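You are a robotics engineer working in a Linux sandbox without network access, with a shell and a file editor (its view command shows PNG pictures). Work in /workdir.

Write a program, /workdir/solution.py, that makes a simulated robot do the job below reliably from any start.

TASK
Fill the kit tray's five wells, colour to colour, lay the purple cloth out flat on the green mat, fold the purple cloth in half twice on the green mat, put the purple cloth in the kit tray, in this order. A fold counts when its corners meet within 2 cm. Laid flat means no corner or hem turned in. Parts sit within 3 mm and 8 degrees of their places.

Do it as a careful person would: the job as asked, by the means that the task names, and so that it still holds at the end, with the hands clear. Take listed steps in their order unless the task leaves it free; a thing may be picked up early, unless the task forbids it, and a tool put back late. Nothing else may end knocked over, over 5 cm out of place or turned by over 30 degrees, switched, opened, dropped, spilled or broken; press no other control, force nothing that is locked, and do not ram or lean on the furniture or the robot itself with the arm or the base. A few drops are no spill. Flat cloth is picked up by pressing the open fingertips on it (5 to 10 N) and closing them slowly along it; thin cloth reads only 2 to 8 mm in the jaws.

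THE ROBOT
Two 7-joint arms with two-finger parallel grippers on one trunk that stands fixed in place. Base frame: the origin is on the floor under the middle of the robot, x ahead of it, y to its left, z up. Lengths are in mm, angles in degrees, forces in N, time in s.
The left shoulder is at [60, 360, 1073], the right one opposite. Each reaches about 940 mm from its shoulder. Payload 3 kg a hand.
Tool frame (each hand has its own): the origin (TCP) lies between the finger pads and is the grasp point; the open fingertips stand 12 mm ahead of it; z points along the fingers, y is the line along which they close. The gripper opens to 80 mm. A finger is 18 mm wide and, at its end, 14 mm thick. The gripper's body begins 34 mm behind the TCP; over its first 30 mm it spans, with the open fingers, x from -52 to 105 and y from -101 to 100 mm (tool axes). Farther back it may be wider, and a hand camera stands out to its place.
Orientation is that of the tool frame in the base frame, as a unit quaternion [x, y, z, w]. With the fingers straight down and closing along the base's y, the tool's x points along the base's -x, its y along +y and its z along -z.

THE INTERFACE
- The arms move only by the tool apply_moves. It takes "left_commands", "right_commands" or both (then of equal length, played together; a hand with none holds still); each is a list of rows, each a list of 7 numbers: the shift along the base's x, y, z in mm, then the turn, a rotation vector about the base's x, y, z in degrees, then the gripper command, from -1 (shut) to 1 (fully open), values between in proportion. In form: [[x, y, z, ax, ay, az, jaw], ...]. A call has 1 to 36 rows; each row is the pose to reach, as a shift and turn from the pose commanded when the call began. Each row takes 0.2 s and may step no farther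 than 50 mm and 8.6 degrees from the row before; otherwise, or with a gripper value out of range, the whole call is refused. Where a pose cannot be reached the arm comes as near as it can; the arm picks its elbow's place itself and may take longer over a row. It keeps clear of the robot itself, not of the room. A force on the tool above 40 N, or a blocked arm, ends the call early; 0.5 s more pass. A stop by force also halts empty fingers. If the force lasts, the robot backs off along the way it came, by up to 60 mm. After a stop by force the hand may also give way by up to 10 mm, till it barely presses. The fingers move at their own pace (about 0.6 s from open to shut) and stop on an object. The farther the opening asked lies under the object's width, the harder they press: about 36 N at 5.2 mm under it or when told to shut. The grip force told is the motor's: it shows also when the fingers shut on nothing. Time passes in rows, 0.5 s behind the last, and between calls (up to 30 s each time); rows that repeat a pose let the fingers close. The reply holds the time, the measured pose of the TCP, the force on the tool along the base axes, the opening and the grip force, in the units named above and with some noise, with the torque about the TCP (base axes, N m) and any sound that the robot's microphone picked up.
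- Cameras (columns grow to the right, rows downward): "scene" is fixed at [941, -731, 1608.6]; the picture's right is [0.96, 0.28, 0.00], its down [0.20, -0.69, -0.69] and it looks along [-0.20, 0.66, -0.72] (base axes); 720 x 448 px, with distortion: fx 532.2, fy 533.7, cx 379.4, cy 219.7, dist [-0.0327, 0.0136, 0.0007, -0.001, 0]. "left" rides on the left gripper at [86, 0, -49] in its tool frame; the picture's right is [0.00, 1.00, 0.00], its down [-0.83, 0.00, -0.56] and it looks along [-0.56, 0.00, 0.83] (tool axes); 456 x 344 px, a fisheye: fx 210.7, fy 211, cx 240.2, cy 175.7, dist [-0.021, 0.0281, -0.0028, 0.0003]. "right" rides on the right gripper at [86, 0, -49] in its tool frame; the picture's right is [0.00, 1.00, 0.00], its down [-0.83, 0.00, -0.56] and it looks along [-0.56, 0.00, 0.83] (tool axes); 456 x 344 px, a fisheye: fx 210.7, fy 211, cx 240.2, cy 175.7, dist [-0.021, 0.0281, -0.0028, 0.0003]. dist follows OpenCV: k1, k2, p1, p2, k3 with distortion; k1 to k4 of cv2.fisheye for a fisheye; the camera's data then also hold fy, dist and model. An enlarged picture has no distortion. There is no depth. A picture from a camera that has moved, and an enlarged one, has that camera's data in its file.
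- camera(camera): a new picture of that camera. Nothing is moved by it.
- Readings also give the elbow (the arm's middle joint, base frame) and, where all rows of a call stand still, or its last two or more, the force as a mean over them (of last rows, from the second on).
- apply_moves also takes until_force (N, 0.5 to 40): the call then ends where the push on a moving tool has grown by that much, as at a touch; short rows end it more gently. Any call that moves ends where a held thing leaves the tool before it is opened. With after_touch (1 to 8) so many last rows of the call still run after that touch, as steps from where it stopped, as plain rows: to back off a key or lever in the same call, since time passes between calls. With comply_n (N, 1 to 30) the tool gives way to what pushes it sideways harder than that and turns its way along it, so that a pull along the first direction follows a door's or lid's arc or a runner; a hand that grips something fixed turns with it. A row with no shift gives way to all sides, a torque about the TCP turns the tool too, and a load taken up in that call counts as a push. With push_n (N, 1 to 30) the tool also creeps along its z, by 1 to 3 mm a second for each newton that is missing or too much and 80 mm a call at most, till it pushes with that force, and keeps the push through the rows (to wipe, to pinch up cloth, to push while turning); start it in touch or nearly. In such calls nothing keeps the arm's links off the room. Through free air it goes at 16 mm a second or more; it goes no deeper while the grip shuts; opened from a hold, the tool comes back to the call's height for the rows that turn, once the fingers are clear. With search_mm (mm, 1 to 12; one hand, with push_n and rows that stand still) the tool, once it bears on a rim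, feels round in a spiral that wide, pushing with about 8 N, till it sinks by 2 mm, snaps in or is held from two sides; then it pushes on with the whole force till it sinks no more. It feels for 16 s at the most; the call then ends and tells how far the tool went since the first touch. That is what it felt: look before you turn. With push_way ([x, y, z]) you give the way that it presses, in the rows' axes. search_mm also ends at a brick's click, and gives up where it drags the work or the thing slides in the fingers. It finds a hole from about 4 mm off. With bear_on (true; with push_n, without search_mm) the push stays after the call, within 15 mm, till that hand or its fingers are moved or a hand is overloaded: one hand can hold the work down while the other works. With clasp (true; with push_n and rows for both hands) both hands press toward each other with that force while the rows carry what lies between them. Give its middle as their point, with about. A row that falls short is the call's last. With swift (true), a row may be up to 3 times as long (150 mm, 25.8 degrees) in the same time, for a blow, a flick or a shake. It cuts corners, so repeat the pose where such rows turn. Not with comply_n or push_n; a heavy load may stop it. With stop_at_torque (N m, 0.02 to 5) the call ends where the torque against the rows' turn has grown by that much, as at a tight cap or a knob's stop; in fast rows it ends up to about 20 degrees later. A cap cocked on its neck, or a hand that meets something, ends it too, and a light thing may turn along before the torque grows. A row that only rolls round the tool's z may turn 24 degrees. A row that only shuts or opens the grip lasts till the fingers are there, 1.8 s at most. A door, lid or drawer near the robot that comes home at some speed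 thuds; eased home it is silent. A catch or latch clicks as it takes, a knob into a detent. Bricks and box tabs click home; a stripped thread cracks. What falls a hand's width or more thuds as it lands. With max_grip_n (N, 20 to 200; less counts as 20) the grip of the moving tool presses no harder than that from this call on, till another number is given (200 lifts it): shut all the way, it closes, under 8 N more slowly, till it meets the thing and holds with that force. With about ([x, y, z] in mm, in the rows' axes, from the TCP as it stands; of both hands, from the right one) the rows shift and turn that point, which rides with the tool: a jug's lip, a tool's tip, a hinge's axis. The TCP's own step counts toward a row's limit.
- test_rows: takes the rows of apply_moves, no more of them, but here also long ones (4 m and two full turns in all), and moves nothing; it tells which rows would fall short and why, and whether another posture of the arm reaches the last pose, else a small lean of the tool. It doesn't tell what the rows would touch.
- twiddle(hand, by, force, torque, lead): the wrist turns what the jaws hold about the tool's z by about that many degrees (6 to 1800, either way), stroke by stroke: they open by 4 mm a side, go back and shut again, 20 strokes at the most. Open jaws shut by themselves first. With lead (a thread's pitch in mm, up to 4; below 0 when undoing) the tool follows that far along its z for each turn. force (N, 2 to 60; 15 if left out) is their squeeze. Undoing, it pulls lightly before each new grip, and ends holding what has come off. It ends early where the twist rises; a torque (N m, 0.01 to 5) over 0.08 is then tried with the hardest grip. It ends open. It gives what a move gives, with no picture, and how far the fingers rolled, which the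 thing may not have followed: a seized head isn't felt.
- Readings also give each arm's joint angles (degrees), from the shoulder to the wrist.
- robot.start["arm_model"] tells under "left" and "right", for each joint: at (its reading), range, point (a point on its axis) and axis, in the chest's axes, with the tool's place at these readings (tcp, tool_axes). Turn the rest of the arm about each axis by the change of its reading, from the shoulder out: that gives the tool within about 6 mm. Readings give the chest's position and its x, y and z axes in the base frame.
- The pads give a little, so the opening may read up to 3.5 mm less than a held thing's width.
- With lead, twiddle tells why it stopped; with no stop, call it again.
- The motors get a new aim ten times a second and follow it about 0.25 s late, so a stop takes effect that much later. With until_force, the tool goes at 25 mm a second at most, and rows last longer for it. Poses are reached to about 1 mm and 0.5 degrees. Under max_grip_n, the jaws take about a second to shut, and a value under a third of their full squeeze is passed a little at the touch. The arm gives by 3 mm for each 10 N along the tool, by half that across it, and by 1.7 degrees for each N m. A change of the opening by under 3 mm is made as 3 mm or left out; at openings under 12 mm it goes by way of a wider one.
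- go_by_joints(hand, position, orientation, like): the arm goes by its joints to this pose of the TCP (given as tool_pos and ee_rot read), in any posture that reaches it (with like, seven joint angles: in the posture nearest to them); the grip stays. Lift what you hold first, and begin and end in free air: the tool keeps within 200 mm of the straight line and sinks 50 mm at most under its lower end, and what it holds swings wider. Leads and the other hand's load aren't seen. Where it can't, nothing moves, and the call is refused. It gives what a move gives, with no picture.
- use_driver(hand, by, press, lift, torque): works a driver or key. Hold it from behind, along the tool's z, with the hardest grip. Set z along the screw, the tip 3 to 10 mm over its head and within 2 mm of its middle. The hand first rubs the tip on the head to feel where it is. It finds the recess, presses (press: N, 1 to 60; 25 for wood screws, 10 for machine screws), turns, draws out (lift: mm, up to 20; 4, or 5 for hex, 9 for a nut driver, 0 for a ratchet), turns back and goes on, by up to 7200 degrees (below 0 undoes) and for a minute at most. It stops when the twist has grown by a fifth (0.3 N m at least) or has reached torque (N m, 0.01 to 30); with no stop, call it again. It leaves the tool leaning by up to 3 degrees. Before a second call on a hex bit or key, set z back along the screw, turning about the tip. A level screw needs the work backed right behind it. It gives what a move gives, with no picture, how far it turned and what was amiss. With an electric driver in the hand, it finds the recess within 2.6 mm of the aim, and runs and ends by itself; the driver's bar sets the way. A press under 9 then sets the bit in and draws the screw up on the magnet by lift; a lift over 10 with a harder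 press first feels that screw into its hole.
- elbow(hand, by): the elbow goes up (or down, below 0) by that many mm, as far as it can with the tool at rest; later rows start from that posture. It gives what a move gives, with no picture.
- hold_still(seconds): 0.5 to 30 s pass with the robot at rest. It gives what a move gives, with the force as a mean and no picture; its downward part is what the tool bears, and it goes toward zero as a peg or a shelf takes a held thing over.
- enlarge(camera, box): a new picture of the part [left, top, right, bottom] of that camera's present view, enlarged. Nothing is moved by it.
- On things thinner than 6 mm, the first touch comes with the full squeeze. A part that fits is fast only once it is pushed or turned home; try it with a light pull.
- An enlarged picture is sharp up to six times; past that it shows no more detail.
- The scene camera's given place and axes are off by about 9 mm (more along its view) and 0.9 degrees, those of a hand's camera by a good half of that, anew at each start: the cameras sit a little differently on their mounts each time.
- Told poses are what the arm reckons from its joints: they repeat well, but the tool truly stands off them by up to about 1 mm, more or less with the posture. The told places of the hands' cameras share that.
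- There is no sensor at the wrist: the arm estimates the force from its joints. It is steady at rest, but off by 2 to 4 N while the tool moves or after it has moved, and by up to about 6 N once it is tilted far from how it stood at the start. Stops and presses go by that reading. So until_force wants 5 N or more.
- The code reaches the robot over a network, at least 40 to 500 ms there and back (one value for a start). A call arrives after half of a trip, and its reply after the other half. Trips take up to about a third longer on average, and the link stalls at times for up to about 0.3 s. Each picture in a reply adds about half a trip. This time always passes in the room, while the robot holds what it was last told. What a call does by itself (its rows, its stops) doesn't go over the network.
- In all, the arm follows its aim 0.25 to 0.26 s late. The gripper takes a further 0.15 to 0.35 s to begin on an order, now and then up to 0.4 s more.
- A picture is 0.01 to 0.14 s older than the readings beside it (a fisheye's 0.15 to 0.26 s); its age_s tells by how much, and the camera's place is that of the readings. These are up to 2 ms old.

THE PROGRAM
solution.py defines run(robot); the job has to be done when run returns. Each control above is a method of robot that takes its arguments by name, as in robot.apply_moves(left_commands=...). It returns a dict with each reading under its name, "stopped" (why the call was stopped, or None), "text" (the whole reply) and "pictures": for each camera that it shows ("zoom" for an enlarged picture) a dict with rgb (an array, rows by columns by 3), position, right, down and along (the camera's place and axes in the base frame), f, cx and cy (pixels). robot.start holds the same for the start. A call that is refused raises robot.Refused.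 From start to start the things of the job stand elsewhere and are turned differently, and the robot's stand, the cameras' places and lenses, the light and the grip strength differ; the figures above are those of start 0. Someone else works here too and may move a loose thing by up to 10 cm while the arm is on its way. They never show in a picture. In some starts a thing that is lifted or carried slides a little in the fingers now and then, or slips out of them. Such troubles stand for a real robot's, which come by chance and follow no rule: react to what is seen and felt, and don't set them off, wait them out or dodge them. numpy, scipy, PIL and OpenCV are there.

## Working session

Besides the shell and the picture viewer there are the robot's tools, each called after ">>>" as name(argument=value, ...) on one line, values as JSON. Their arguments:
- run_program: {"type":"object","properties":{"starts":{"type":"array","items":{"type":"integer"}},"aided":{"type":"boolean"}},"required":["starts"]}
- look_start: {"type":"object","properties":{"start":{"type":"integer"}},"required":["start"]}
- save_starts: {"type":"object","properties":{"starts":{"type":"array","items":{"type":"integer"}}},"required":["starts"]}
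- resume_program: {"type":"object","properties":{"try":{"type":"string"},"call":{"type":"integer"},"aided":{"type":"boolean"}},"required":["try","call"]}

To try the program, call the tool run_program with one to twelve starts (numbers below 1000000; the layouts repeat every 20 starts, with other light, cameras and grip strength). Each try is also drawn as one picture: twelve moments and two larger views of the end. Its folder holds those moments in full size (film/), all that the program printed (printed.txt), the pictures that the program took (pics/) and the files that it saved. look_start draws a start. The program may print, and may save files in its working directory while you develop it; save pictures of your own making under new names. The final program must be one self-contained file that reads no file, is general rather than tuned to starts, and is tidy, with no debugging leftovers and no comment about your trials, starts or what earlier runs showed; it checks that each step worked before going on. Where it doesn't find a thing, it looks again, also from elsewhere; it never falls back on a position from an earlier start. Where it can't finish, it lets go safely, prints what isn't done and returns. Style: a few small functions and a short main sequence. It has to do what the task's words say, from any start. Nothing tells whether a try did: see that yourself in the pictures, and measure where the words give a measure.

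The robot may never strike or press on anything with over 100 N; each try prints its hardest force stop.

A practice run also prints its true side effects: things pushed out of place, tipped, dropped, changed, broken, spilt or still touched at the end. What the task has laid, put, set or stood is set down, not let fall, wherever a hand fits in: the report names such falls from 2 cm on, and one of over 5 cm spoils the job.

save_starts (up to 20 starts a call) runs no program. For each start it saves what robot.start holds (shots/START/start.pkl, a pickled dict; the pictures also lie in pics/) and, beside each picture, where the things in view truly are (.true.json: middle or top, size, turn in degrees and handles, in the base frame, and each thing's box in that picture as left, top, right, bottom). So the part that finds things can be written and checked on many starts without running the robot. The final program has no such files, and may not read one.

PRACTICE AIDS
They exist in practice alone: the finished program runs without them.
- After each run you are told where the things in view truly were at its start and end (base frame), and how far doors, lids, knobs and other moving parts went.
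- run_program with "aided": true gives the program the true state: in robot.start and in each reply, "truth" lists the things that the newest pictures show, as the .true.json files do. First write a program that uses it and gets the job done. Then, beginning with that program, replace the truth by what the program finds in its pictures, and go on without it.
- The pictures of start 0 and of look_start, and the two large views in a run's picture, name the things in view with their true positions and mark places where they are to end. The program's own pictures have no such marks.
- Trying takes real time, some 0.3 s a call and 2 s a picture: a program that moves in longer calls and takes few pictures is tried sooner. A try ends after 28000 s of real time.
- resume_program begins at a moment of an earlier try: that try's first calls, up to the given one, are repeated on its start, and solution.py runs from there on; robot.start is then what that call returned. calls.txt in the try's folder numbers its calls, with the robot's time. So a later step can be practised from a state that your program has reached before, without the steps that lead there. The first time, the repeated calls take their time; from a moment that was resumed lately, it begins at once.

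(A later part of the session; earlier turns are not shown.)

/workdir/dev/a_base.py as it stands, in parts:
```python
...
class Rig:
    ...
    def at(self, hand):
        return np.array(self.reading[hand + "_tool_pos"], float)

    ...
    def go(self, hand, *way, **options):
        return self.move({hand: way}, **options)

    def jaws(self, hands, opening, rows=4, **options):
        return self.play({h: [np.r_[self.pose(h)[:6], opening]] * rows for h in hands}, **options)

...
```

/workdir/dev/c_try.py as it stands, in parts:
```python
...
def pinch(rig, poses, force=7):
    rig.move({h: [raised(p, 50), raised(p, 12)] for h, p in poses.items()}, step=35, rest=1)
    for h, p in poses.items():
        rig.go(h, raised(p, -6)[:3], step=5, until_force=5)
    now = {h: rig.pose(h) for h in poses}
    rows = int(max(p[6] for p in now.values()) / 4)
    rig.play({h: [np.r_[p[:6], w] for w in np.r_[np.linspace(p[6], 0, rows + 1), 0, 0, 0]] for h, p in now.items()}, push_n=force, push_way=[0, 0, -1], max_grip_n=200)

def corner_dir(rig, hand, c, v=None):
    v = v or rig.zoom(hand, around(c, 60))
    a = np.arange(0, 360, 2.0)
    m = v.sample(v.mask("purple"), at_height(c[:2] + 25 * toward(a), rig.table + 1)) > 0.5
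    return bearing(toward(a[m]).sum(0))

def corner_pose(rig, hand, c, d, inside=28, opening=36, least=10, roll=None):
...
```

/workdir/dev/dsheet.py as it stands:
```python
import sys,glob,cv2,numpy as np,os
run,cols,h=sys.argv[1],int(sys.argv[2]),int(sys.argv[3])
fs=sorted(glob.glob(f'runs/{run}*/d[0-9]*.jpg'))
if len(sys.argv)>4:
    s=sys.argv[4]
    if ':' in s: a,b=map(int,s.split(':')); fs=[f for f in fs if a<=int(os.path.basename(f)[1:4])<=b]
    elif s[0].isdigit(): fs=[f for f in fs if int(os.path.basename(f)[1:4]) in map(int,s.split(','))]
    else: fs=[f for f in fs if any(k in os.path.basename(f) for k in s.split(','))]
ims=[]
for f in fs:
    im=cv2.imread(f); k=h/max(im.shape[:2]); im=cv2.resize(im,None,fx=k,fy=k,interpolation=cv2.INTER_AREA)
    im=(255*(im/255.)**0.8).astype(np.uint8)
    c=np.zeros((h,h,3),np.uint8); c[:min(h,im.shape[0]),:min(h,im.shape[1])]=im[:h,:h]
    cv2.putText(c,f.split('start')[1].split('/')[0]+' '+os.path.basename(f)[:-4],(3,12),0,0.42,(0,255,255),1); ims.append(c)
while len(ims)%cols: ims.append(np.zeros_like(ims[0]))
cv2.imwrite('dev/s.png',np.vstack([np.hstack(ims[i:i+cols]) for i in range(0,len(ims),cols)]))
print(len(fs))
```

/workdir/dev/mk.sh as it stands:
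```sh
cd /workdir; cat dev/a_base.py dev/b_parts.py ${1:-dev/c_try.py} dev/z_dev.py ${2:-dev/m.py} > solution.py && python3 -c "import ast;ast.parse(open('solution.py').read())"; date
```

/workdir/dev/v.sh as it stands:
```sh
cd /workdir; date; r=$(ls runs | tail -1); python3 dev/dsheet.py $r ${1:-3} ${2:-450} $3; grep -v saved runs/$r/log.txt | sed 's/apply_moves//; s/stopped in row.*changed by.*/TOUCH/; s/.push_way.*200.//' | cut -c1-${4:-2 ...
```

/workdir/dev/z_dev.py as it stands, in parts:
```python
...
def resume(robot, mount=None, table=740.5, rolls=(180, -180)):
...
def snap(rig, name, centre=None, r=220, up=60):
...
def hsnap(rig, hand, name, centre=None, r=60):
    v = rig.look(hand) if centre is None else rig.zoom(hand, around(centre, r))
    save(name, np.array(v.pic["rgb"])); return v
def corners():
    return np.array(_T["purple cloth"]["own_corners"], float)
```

View /workdir/dev/s.png

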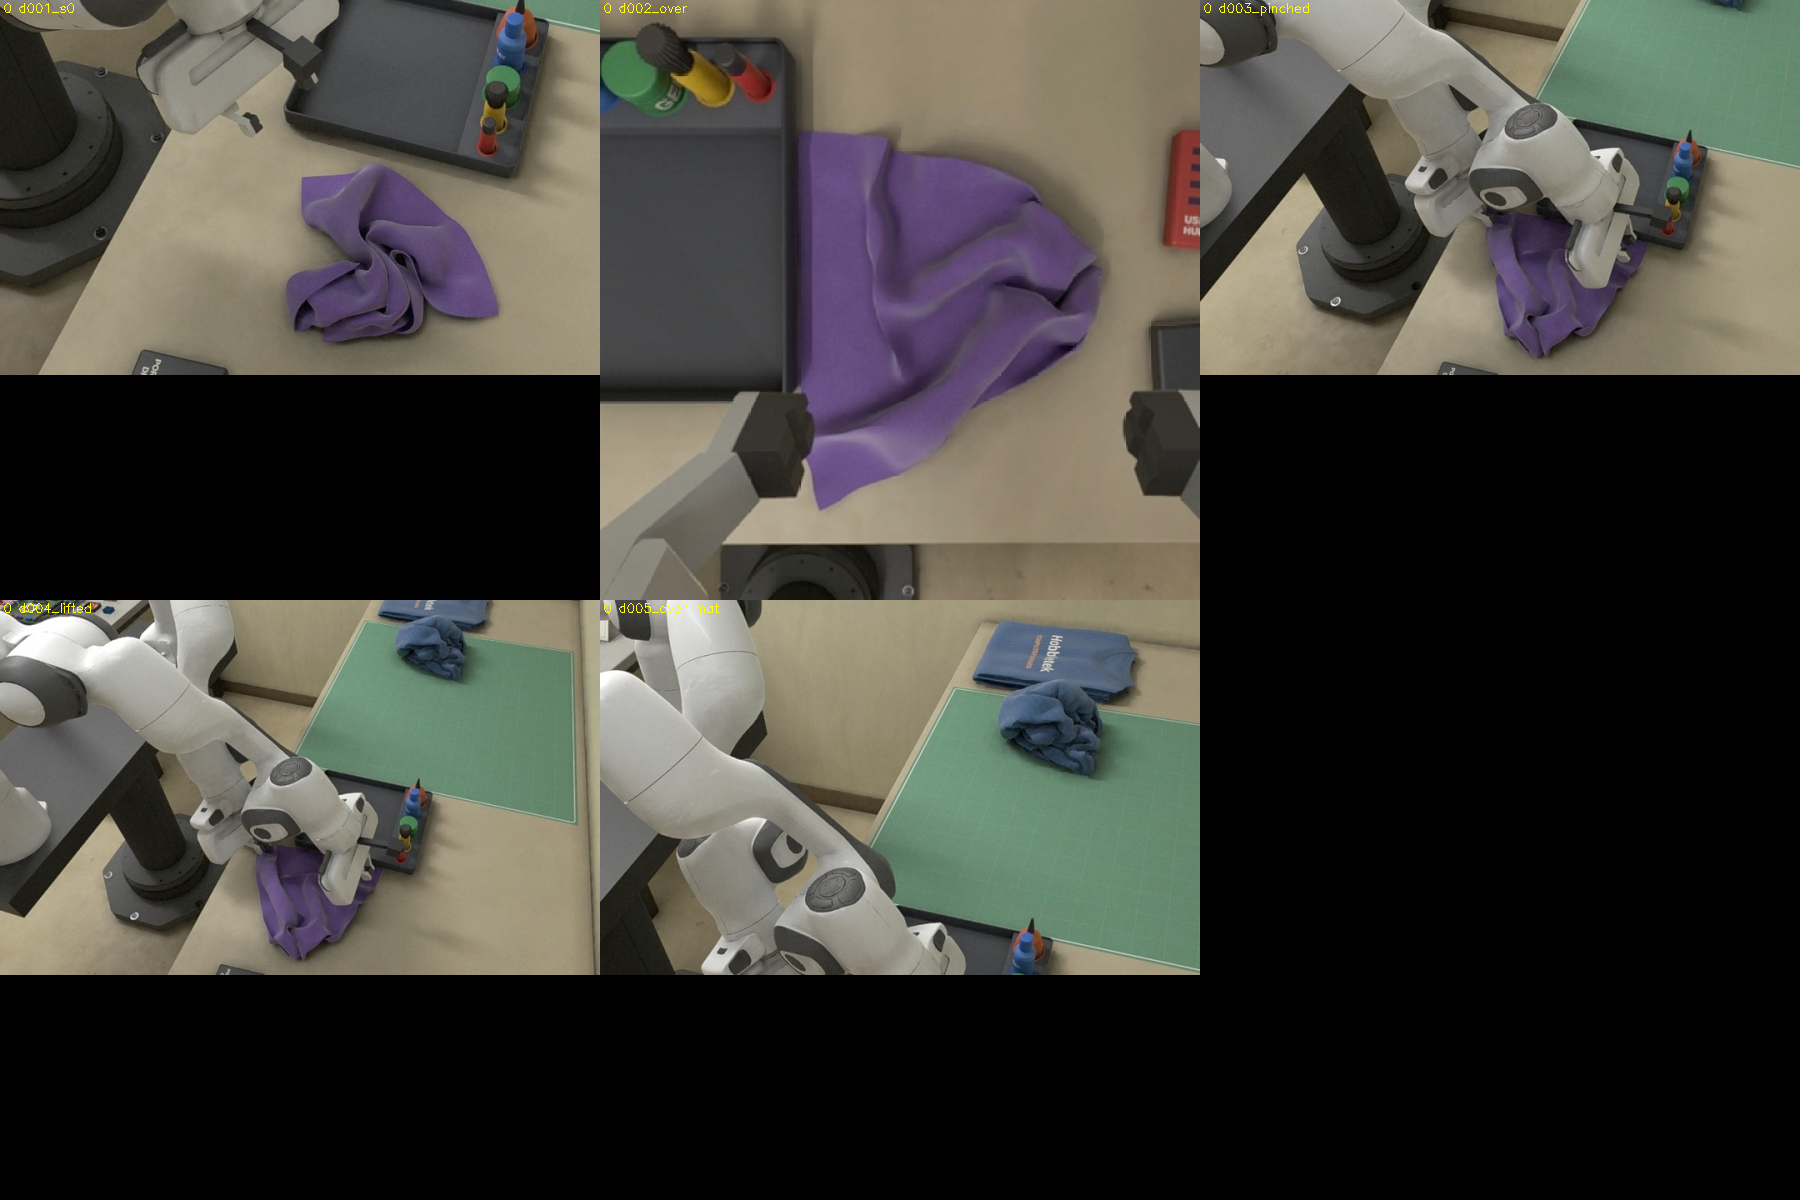

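```bash
cd /workdir && cat > dev/m.py <<'E'
def run(robot):
    rig = resume(robot, {"right": [-0.85, 3.86, -9.58, -0.41, -0.13, -0.04]})
    rig.go("right", [850, -350, 900, 0, 34, -180, 60], rest=1)
    snap(rig, "s0", [760, -330])
    c = corners()[2]
    p = corner_pose(rig, "right", c, corner_dir(rig, "right", c), least=15)
    pinch(rig, {"right": p})
    rig.go("right", rig.at("right") + [0, 0, 30], [900, -300, 830, 10, 35], [860, -220, 900, 25, 30], step=25, rest=1)
    snap(rig, "swing", [760, -250], 220, 150)
    rig.go("right", [790, -120, 880, 45, 25], [730, -60, 820, 65, 15], [700, -45, 765, 75, 10], step=25, rest=1)
    snap(rig, "swing", [760, -250], 220, 150)
    rig.jaws(["right"], 30)
    rig.go("right", rig.at("right") + [0, 0, 70], [660, -220, 1000, 10, 34, -180, 80], rest=1)
    v = hsnap(rig, "right", "over", [740, -220, 740], 220)
    snap(rig, "end", [760, -250], 220, 50)
E
sh dev/mk.sh
```

```text
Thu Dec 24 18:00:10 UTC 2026
```

>>> resume_program(try="008_start0", call=130, aided=true)

```text
start 0: the program ran to its end; ended at 224 s after 17 calls; force stops 0; side effects: none; picture: runs/017_start0/film.png
truly, at the start (base frame, mm): air bulb middle [661.0, -312.0, 784.0], turned -93.0 degrees; pocket spray middle [574.0, -82.0, 790.0], turned -85.0 degrees; gel pot middle [602.0, -9.0, 763.0], turned -107.0 degrees; key brush middle [567.0, -243.0, 781.0], turned -90.0 degrees; lens pen middle [606.0, -135.0, 773.0], turned -105.0 degrees; purple cloth middle [796.0, -354.0, 760.0], its own corners [[742.0, -428.0, 742.0], [810.0, -381.0, 741.0], [921.0, -359.0, 741.0], [690.0, -273.0, 741.0]], 31% lying open; green mat top [885.0, 360.0, 740.0], turned -90.0 degrees; kit tray top [745.0, -110.0, 744.0], turned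 -90.0 degrees; kit tray middle [776.0, -110.0, 753.0], turned -90.0 degrees; portable drive middle [660.0, -510.0, 748.0], turned -86.0 degrees
truly, at the end (base frame, mm): air bulb middle [871.0, -35.0, 788.0], turned -46.0 degrees; pocket spray middle [871.0, -82.0, 794.0], turned -65.0 degrees; gel pot middle [872.0, -123.0, 767.0], turned -28.0 degrees; key brush middle [871.0, -164.0, 785.0], turned -50.0 degrees; lens pen middle [871.0, -196.0, 777.0], turned -117.0 degrees; purple cloth middle [752.0, -213.0, 761.0], its own corners [[817.0, -360.0, 741.0], [805.0, -253.0, 741.0], [703.0, -25.0, 745.0], [687.0, -216.0, 741.0]], 35% lying open; green mat top [885.0, 360.0, 740.0], turned -90.0 degrees; kit tray top [745.0, -110.0, 744.0], turned -90.0 degrees; kit tray middle [776.0, -110.0, 753.0], turned -90.0 degrees; portable drive middle [660.0, -510.0, 748.0], turned -86.0 degrees; usb hub middle [800.0, -510.0, 749.0], turned -95.0 degrees; blue t-shirt middle [804.0, 554.0, 786.0], its own corners (two of the hem, then the upper outer ends) [[902.0, 510.0, 742.0], [870.0, 529.0, 741.0], [901.0, 593.0, 770.0], [900.0, 579.0, 744.0]], the middle of its top edge [745.0, 575.0, 819.0], 12% lying open
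truly, parts that move: flat mailing box left front ear turns from 90 (shut) to 0 (open) degrees: -0 at the start, -0 to -0 on the way, -0 at the end; flat mailing box left side turns from 90 (shut) to 0 (open) degrees: 0 at the start, 0 to 0 on the way, 0 at the end; flat mailing box left back ear turns from 90 (shut) to 0 (open) degrees: 0 at the start, 0 to 0 on the way, 0 at the end; flat mailing box left lid wing turns from 90 (shut) to 0 (open) degrees: 0 at the start, 0 to 0 on the way, 0 at the end; flat mailing box back wall turns from 90 (shut) to 0 (open) degrees: -0 at the start, -0 to -0 on the way, -0 at the end; flat mailing box lid turns from 90 (shut) to 0 (open) degrees: -0 at the start, -0 to -0 on the way, -0 at the end
```

```bash
sh /workdir/dev/v.sh 2 650 2:9 230
```

```text
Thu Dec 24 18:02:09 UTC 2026
4
resumed {'left': array([ 499.9 ,  380.3 , 1059.8 ,   -0.  ,   33.92,  180.  ,   80.  ]), 'right': array([ 649.5 , -249.7 , 1000.2 ,    9.44,   34.05, -180.88,   79.8 ])}
#3 t=203.2 (3s)   r:[850.2, -350.5, 899.3] F[-0.2, -0.4, 1.6] w59.8 g0.1 q[-40, 60, 51, 86, -78, 31, -135]  
TRUTH [[742, -428, 742], [810, -381, 741], [921, -359, 741], [690, -273, 741]] 803.0 0.31
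corner_pose right [ 921. -359.  741.] 160.0 [ 898.54 -350.83  755.4   -20.     21.   -180.     36.  ]
#7 t=206.1 (3s)   r:[897.8, -351.0, 768.2] F[0.8, -1.6, 1.9] w35.8 g0.0 q[-19, 81, 44, 49, -67, 48, -133]  
#8 t=207.8 (4s)  {'until_force': 5} r:[899.5, -351.0, 756.7] F[-0.9, -0.7, 2.9] w35.8 g0.0 q[-18, 83, 44, 46, -67, 47, -134] TOUCH
#9 t=211.2 (13s)  {'push_n': 7,  r:[899.6, -350.5, 756.4] F[0.7, 0.0, 8.1] w2.6 g23.7 q[-18, 83, 44, 46, -67, 47, -134]  
#10 t=214.8 (15s)   r:[859.1, -219.8, 896.2] F[2.5, 1.1, 0.5] w2.5 g23.1 q[-31, 68, 58, 77, -67, 37, -166]  
TRUTH [[776, -430, 745], [814, -375, 741], [884, -209, 884], [687, -258, 741]] 891.0 0.3
#12 t=218.5 (16s)   r:[700.3, -45.5, 765.3] F[0.4, -1.0, 0.8] w2.5 g22.7 q[-19, 75, 59, 85, -66, 52, -200]  
TRUTH [[817, -360, 741], [805, -253, 741], [707, -24, 744], [687, -216, 741]] 804.0 0.34
#14 t=220.1 (5s)   r:[700.2, -45.5, 765.3] F[0.2, -0.1, -0.4] w30.5 g0.1 q[-20, 75, 59, 85, -66, 52, -200]  
#15 t=224.1 (5s)   r:[660.1, -220.5, 999.7] F[1.2, -0.1, -0.5] w80.0 g0.0 q[-61, 30, 74, 126, -75, 24, -123]  
TRUTH [[817, -360, 741], [805, -253, 741], [703, -25, 745], [687, -216, 741]] 804.0 0.35
```

View /workdir/dev/s.png

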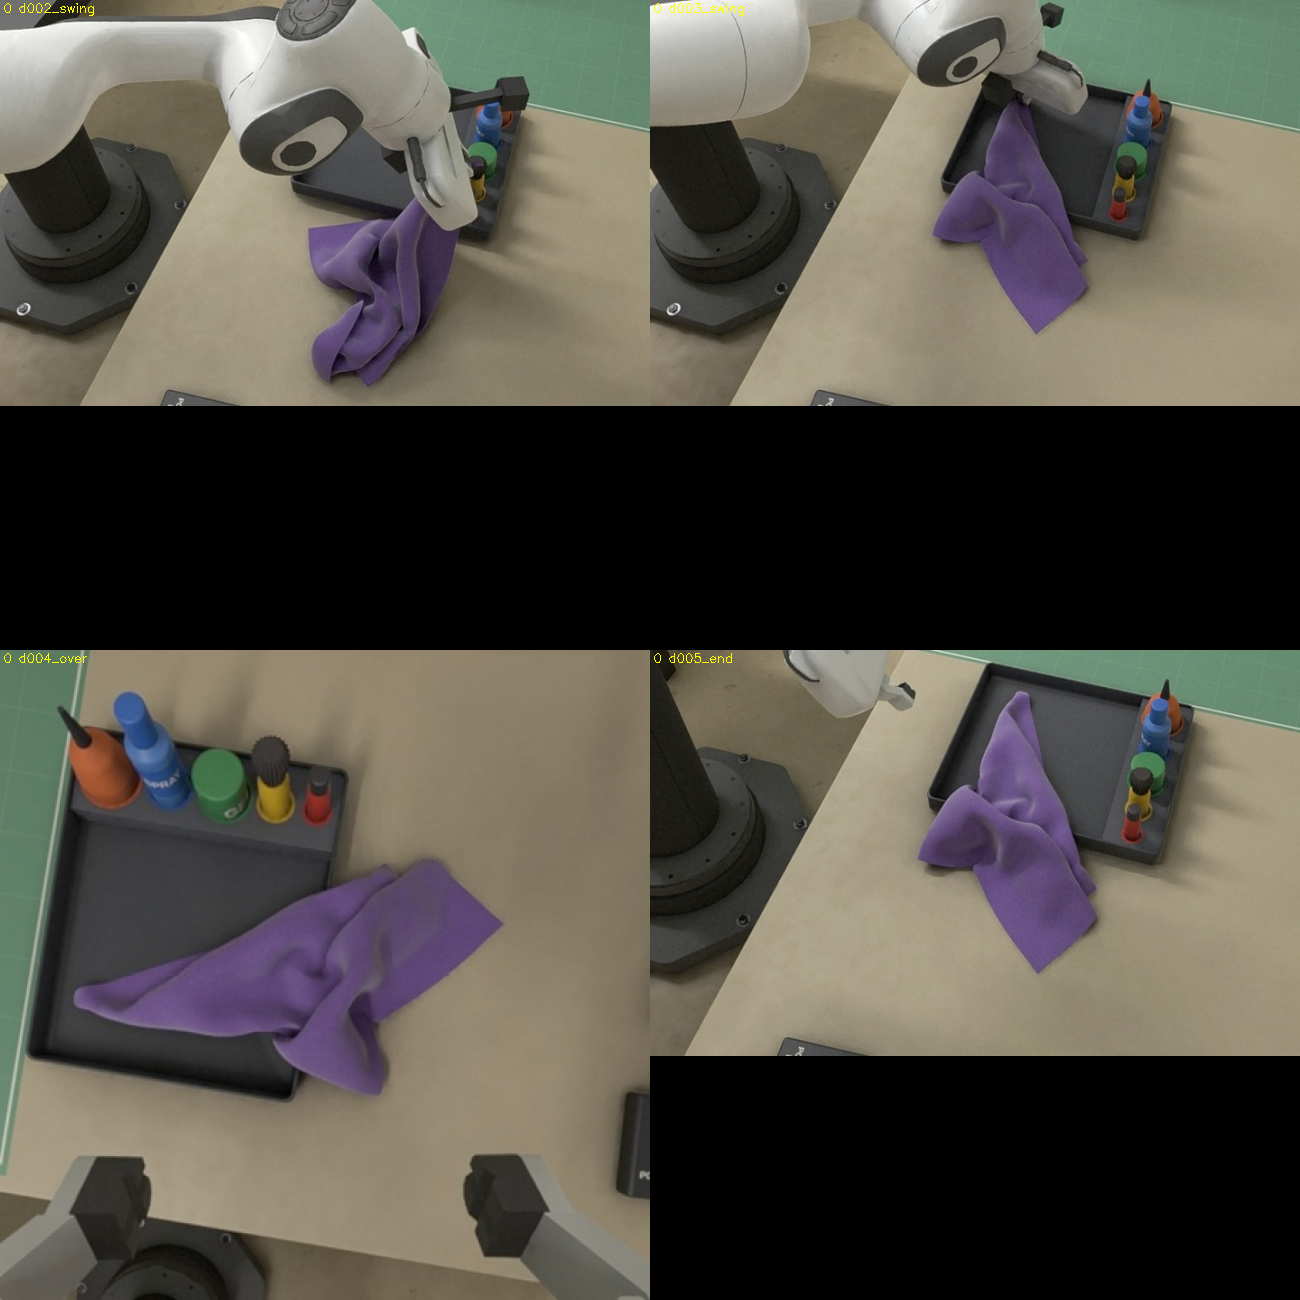

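```bash
cd /workdir && ls && ls dev runs && wc -l dev/*.py && cat dev/mk.sh dev/v.sh
```

```text
dev
pics
runs
shots
solution.py
start0
dev:
a_base.py
b_parts.py
base.py
bot0.py
c_try.py
col.py
col2.py
dsheet.py
fit1.py
lib0.py
m.py
m0.png
m1.pkl
m1.png
m2.png
m3.png
m4.png
m_parts.py
mk.sh
mont.py
off.py
s.png
sheet.py
t1.py
t2.py
tmp
tr.py
v.sh
z_dev.py

runs:
002_start0
003_start8
004_start1
005_start20
005_start22
005_start24
005_start26
005_start27
005_start30
005_start33
005_start35
005_start36
005_start38
005_start39
005_start45
006_start0
006_start13
006_start16
006_start18
007_start0
007_start16
007_start18
008_start0
008_start13
008_start16
008_start18
009_start0
010_start0
011_start0
012_start0
013_start0
014_start0
015_start0
016_start0
017_start0
  256 dev/a_base.py
  404 dev/b_parts.py
   63 dev/base.py
   75 dev/bot0.py
   39 dev/c_try.py
   20 dev/col.py
   15 dev/col2.py
   17 dev/dsheet.py
   58 dev/fit1.py
   46 dev/lib0.py
   15 dev/m.py
    8 dev/m_parts.py
    9 dev/mont.py
   25 dev/off.py
   19 dev/sheet.py
    8 dev/t1.py
   31 dev/t2.py
   15 dev/tr.py
   64 dev/z_dev.py
 1187 total
cd /workdir; cat dev/a_base.py dev/b_parts.py ${1:-dev/c_try.py} dev/z_dev.py ${2:-dev/m.py} > solution.py && python3 -c "import ast;ast.parse(open('solution.py').read())"; date
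cd /workdir; date; r=$(ls runs | tail -1); python3 dev/dsheet.py $r ${1:-3} ${2:-450} $3; grep -v saved runs/$r/log.txt | sed 's/apply_moves//; s/stopped in row.*changed by.*/TOUCH/; s/.push_way.*200.//' | cut -c1-${4:-230}; cat runs/$r/printed.txt | tail -8
```

```bash
cd /workdir && cat dev/a_base.py
```

```text
"""Pack the cleaning kit: five parts into their wells, then the purple cloth laid flat, folded twice and put in."""
from collections import namedtuple

import cv2
import numpy as np
from scipy.ndimage import map_coordinates
from scipy.optimize import least_squares
from scipy.spatial.transform import Rotation

HANDS = ("left", "right")
UP = np.array([0.0, 0.0, 1.0])
CAMERA_AHEAD = {"left": 180.0, "right": -180.0}  # the roll that puts a hand's camera on its far side
LOOK_DOWN = 34.0                                 # the tilt at which that camera looks straight down


class Trouble(Exception):
    """A step could not be done."""


# ---------------------------------------------------------------- geometry

def unit(v):
    v = np.asarray(v, float)
    return v / np.linalg.norm(v, axis=-1, keepdims=True)


def dist(a, b):
    return np.linalg.norm(np.asarray(a, float) - b, axis=-1)


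def wrap(angle):
    return (angle + 180.0) % 360.0 - 180.0


def bearing(v):
    return float(np.degrees(np.arctan2(v[1], v[0])))


def toward(angle):
    return np.stack([np.cos(np.radians(angle)), np.sin(np.radians(angle))], -1)


def at_height(points, z):
    points = np.asarray(points, float)[..., :2]
    return np.concatenate([points, np.full(points.shape[:-1] + (1,), float(z))], -1)


def raised(pose, rise):
    return np.r_[pose[:2], pose[2] + rise, pose[3:]]


def around(centre, radius):
    """Points on the ball of that radius, to frame a picture."""
    return np.asarray(centre, float) + radius * np.vstack([np.eye(3), -np.eye(3)])


def attitude(heading, tilt, roll):
    """Fingers down, leaning by tilt toward heading, rolled about their own axis."""
    return Rotation.from_euler("ZYZ", [heading, 180.0 - tilt, roll], degrees=True)


# ---------------------------------------------------------------- pictures

HUES = {"red": (-14, 13, 0.38), "orange": (11, 29, 0.55), "yellow": (34, 60, 0.56), "green": (90, 175, 0.2),
        "blue": (198, 240, 0.27), "purple": (247, 310, 0.2)}  # hue from, hue to, least saturation
MAT_TINT = np.array([0.68, 1.0, 0.80])


class View:
    """A picture with its camera model; mount corrects the camera's told place, gain its colour cast."""

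    def __init__(self, pic, mount, gain):
        self.pic, self.gain = pic, gain
        axes = np.array([pic["right"], pic["down"], pic["along"]], float).T
        self.origin = np.array(pic["position"], float) + axes @ mount[:3]
        self.axes = axes @ Rotation.from_rotvec(mount[3:], degrees=True).as_matrix()
        self.K = np.array([[pic["f"], 0, pic["cx"]], [0, pic.get("fy", pic["f"]), pic["cy"]], [0, 0, 1.0]])
        self.fisheye = pic.get("model") == "fisheye"
        self.lens = np.array(pic.get("dist", np.zeros(5)), float)
        self.size = np.array(np.shape(pic["rgb"])[1::-1])

    def on_plane(self, pixels, z):
        undistort = cv2.fisheye.undistortPoints if self.fisheye else cv2.undistortPoints
        flat = undistort(np.asarray(pixels, float).reshape(-1, 1, 2), self.K, self.lens).reshape(-1, 2)
        rays = np.c_[flat, np.ones(len(flat))] @ self.axes.T
        return self.origin + rays * (z - self.origin[2]) / np.minimum(rays[:, 2:], -1e-3)

    def pixels(self, points):
        local = (np.asarray(points, float) - self.origin) @ self.axes
        flat = local[..., :2] / np.maximum(local[..., 2:], 1e-3)
        r = np.maximum(np.linalg.norm(flat, axis=-1, keepdims=True), 1e-9)
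        if self.fisheye:
            a = np.arctan(r)
            flat = flat * a * (1 + sum(k * a ** (2 * i + 2) for i, k in enumerate(self.lens))) / r
        else:
            flat = flat * (1 + self.lens[0] * r ** 2 + self.lens[1] * r ** 4)
        return flat * np.diag(self.K)[:2] + self.K[:2, 2]

    def sample(self, image, points):
        """The values of image where those points show."""
        px = self.pixels(points)
        return map_coordinates(image.astype(np.float32), [px[..., 1], px[..., 0]], order=1)

    def colours(self, blur=0.8):
        rgb = np.asarray(self.pic["rgb"], np.float32) * np.float32(self.gain / 255)
        return cv2.GaussianBlur(rgb, (0, 0), blur) + 1e-3

    def mask(self, colour):
        """Where that colour shows; "mat" and "pot" are the bluer and the purer green."""
        rgb = self.colours(1.3 if colour in ("mat", "pot") else 0.8)
        hue, saturation, value = cv2.split(cv2.cvtColor(rgb, cv2.COLOR_RGB2HSV))
        low, high, least = HUES.get(colour, HUES["green"])
        mask = ((hue - low) % 360 < high - low) & (saturation > least) & (saturation * value > 0.035)
        if colour in ("mat", "pot"):
            mask &= (rgb[..., 2] < 0.93 * MAT_TINT[2] * rgb[..., 1]) == (colour == "pot")
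        return mask.astype(np.uint8)


def blobs(mask, least=20):
    """The connected patches of a mask, largest first."""
    count, labels, stats, _ = cv2.connectedComponentsWithStats(mask)
    order = sorted(range(1, count), key=lambda k: -stats[k, cv2.CC_STAT_AREA])
    return [(labels == k).astype(np.uint8) for k in order if stats[k, cv2.CC_STAT_AREA] >= least]


def rim_of(mask):
    contours = cv2.findContours(mask, cv2.RETR_EXTERNAL, cv2.CHAIN_APPROX_NONE)[0]
    return max(contours, key=len)[:, 0].astype(float)


# ---------------------------------------------------------------- the robot

class Rig:
    """The two arms and their cameras. A pose is [x, y, z, heading, tilt, roll, opening]."""

    def __init__(self, robot):
        self.robot, self.reading = robot, robot.start
        self.angles = {h: self.read_angles(h, np.zeros(3)) for h in HANDS}
        self.opening = {h: float(self.reading[h + "_width"]) for h in HANDS}
        self.mount = {h: np.zeros(6) for h in HANDS}
        self.gain = {h: np.ones(3) for h in HANDS}
        chest = np.array(self.reading["chest position"], float)
        self.shoulder = {h: chest + robot.start["arm_model"][h]["point"][0] for h in HANDS}
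        self.lens = {h: self.in_tool_frame(h, robot.start["pictures"][h]) for h in HANDS}
        self.table = 740.0  # a first guess, measured along with the cameras' mounts

    def read_angles(self, hand, near):
        back = self.turn(hand).inv()
        return least_squares(lambda a: np.r_[(attitude(*a) * back).as_rotvec(degrees=True), (a - near) / 30], near).x

    def in_tool_frame(self, hand, pic):
        back = self.turn(hand).inv()
        axes = {k: back.apply(np.array(pic[k], float)) for k in ("right", "down", "along")}
        return dict(pic, position=back.apply(pic["position"] - self.at(hand)), **axes)

    def at(self, hand):
        return np.array(self.reading[hand + "_tool_pos"], float)

    def turn(self, hand):
        return Rotation.from_quat(self.reading[hand + "_ee_rot"])

    def pose(self, hand):
        return np.r_[self.at(hand), self.angles[hand], self.opening[hand]]

    def width(self, hand):
        return self.reading[hand + "_width"]

    def radial(self, hand, point):
        return bearing(np.asarray(point)[:2] - self.shoulder[hand][:2])

    def spare_reach(self, hand, pose):
        """How much farther the wrist could stretch from the shoulder at this pose."""
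        along = attitude(*pose[3:6]).apply(UP)
        out = np.asarray(pose[:3], float) - 207 * along - self.shoulder[hand]
        return 716 - np.linalg.norm(out - 88 * unit(out - (out @ along) * along))

    def rows(self, hand, path):
        back = self.turn(hand).inv()
        return [np.r_[p[:3] - self.at(hand), (attitude(*p[3:6]) * back).as_rotvec(degrees=True),
                      np.clip(p[6] / 40 - 1, -1, 1)].tolist() for p in np.asarray(path, float)]

    def paths(self, ways, step=45.0, rest=0):
        """Rows that take each hand through its waypoints, easing in and out. What a waypoint leaves out stays."""
        knots = {}
        for hand, way in ways.items():
            points = [self.pose(hand)]
            for point in way:
                points.append(np.r_[point, points[-1][len(point):]])
            knots[hand] = np.array(points)
        legs = [np.diff(points, axis=0) for points in knots.values()]
        cost = np.max([np.maximum(dist(d[:, :3], 0) / step, np.abs(d[:, 3:6]).sum(1) / 7.5) for d in legs], axis=0)
        clock = np.r_[0, np.cumsum(np.maximum(cost, 1e-3))]
        count = int(np.ceil(clock[-1]))
        pace = np.r_[1, 2, np.full(count - 2, 3), 2, 1] if count > 2 else np.ones(count)
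        times = np.r_[np.cumsum(pace) / pace.sum(), np.ones(rest)] * clock[-1]
        return {h: np.array([np.interp(times, clock, column) for column in points.T]).T for h, points in knots.items()}

    def can_reach(self, hand, *way):
        path = self.paths({hand: way})[hand]
        rows = self.rows(hand, path[::-(len(path) // 36 + 1)][::-1])
        return "every row is in reach" in self.robot.test_rows(**{hand + "_commands": rows})["text"]

    def play(self, paths, **options):
        """Runs the hands through their rows of poses; tells why they did not get there, if so."""
        for first in range(0, len(next(iter(paths.values()))), 36):
            piece = {h: np.array(path[first:first + 36], float) for h, path in paths.items()}
            commands = {h + "_commands": self.rows(h, path) for h, path in piece.items()}
            self.reading = self.robot.apply_moves(**commands, **options)
            why = self.reading["stopped"] or next((key for key in self.reading if "out of reach" in key), None)
            for hand, path in piece.items():
                near = min(path[::-1, 3:6], key=lambda a: (attitude(*a) * self.turn(hand).inv()).magnitude())
                self.angles[hand] = self.read_angles(hand, near) if why else path[-1, 3:6]
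                self.opening[hand] = path[-1, 6]
            if why:
                return why
        return None

    def move(self, ways, step=45.0, rest=0, **options):
        return self.play(self.paths(ways, step, rest), **options)

    def go(self, hand, *way, **options):
        return self.move({hand: way}, **options)

    def jaws(self, hands, opening, rows=4, **options):
        return self.play({h: [np.r_[self.pose(h)[:6], opening]] * rows for h in hands}, **options)

    def view(self, hand, pic):
        return View(pic, self.mount[hand], self.gain[hand])

    def look(self, hand):
        return self.view(hand, self.robot.camera(camera=hand)["pictures"][hand])

    def zoom(self, hand, points):
        """An enlarged picture from the hand's camera that takes in those points."""
        lens, turn = self.lens[hand], self.turn(hand)
        axes = {k: turn.apply(lens[k]) for k in ("right", "down", "along")}
        whole = self.view(hand, dict(lens, position=self.at(hand) + turn.apply(lens["position"]), **axes))
        px = whole.pixels(np.reshape(points, (-1, 3)))
        low = np.clip(px.min(0) - 3, 0, whole.size - 30)
        high = np.clip(px.max(0) + 3, low + 30, whole.size)
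        reply = self.robot.enlarge(camera=hand, box=[int(v) for v in (*low, *high)])
        return self.view(hand, reply["pictures"]["zoom"])

    def eye_pose(self, hand, eye, heading, tilt=LOOK_DOWN):
        """The pose that brings the hand's camera to that place."""
        angles = [heading, tilt, CAMERA_AHEAD[hand]]
        return np.r_[eye - attitude(*angles).apply(self.lens[hand]["position"]), angles]

    def balance(self, hand):
        """Takes the colour cast out of a camera's pictures by the mat's green."""
        self.gain[hand] = np.ones(3)
        view = self.look(hand)
        green = view.colours()[view.mask("green") > 0]
        if len(green) > 2000:
            self.gain[hand] = MAT_TINT / np.median(green / green[:, 1:2], axis=0)
```

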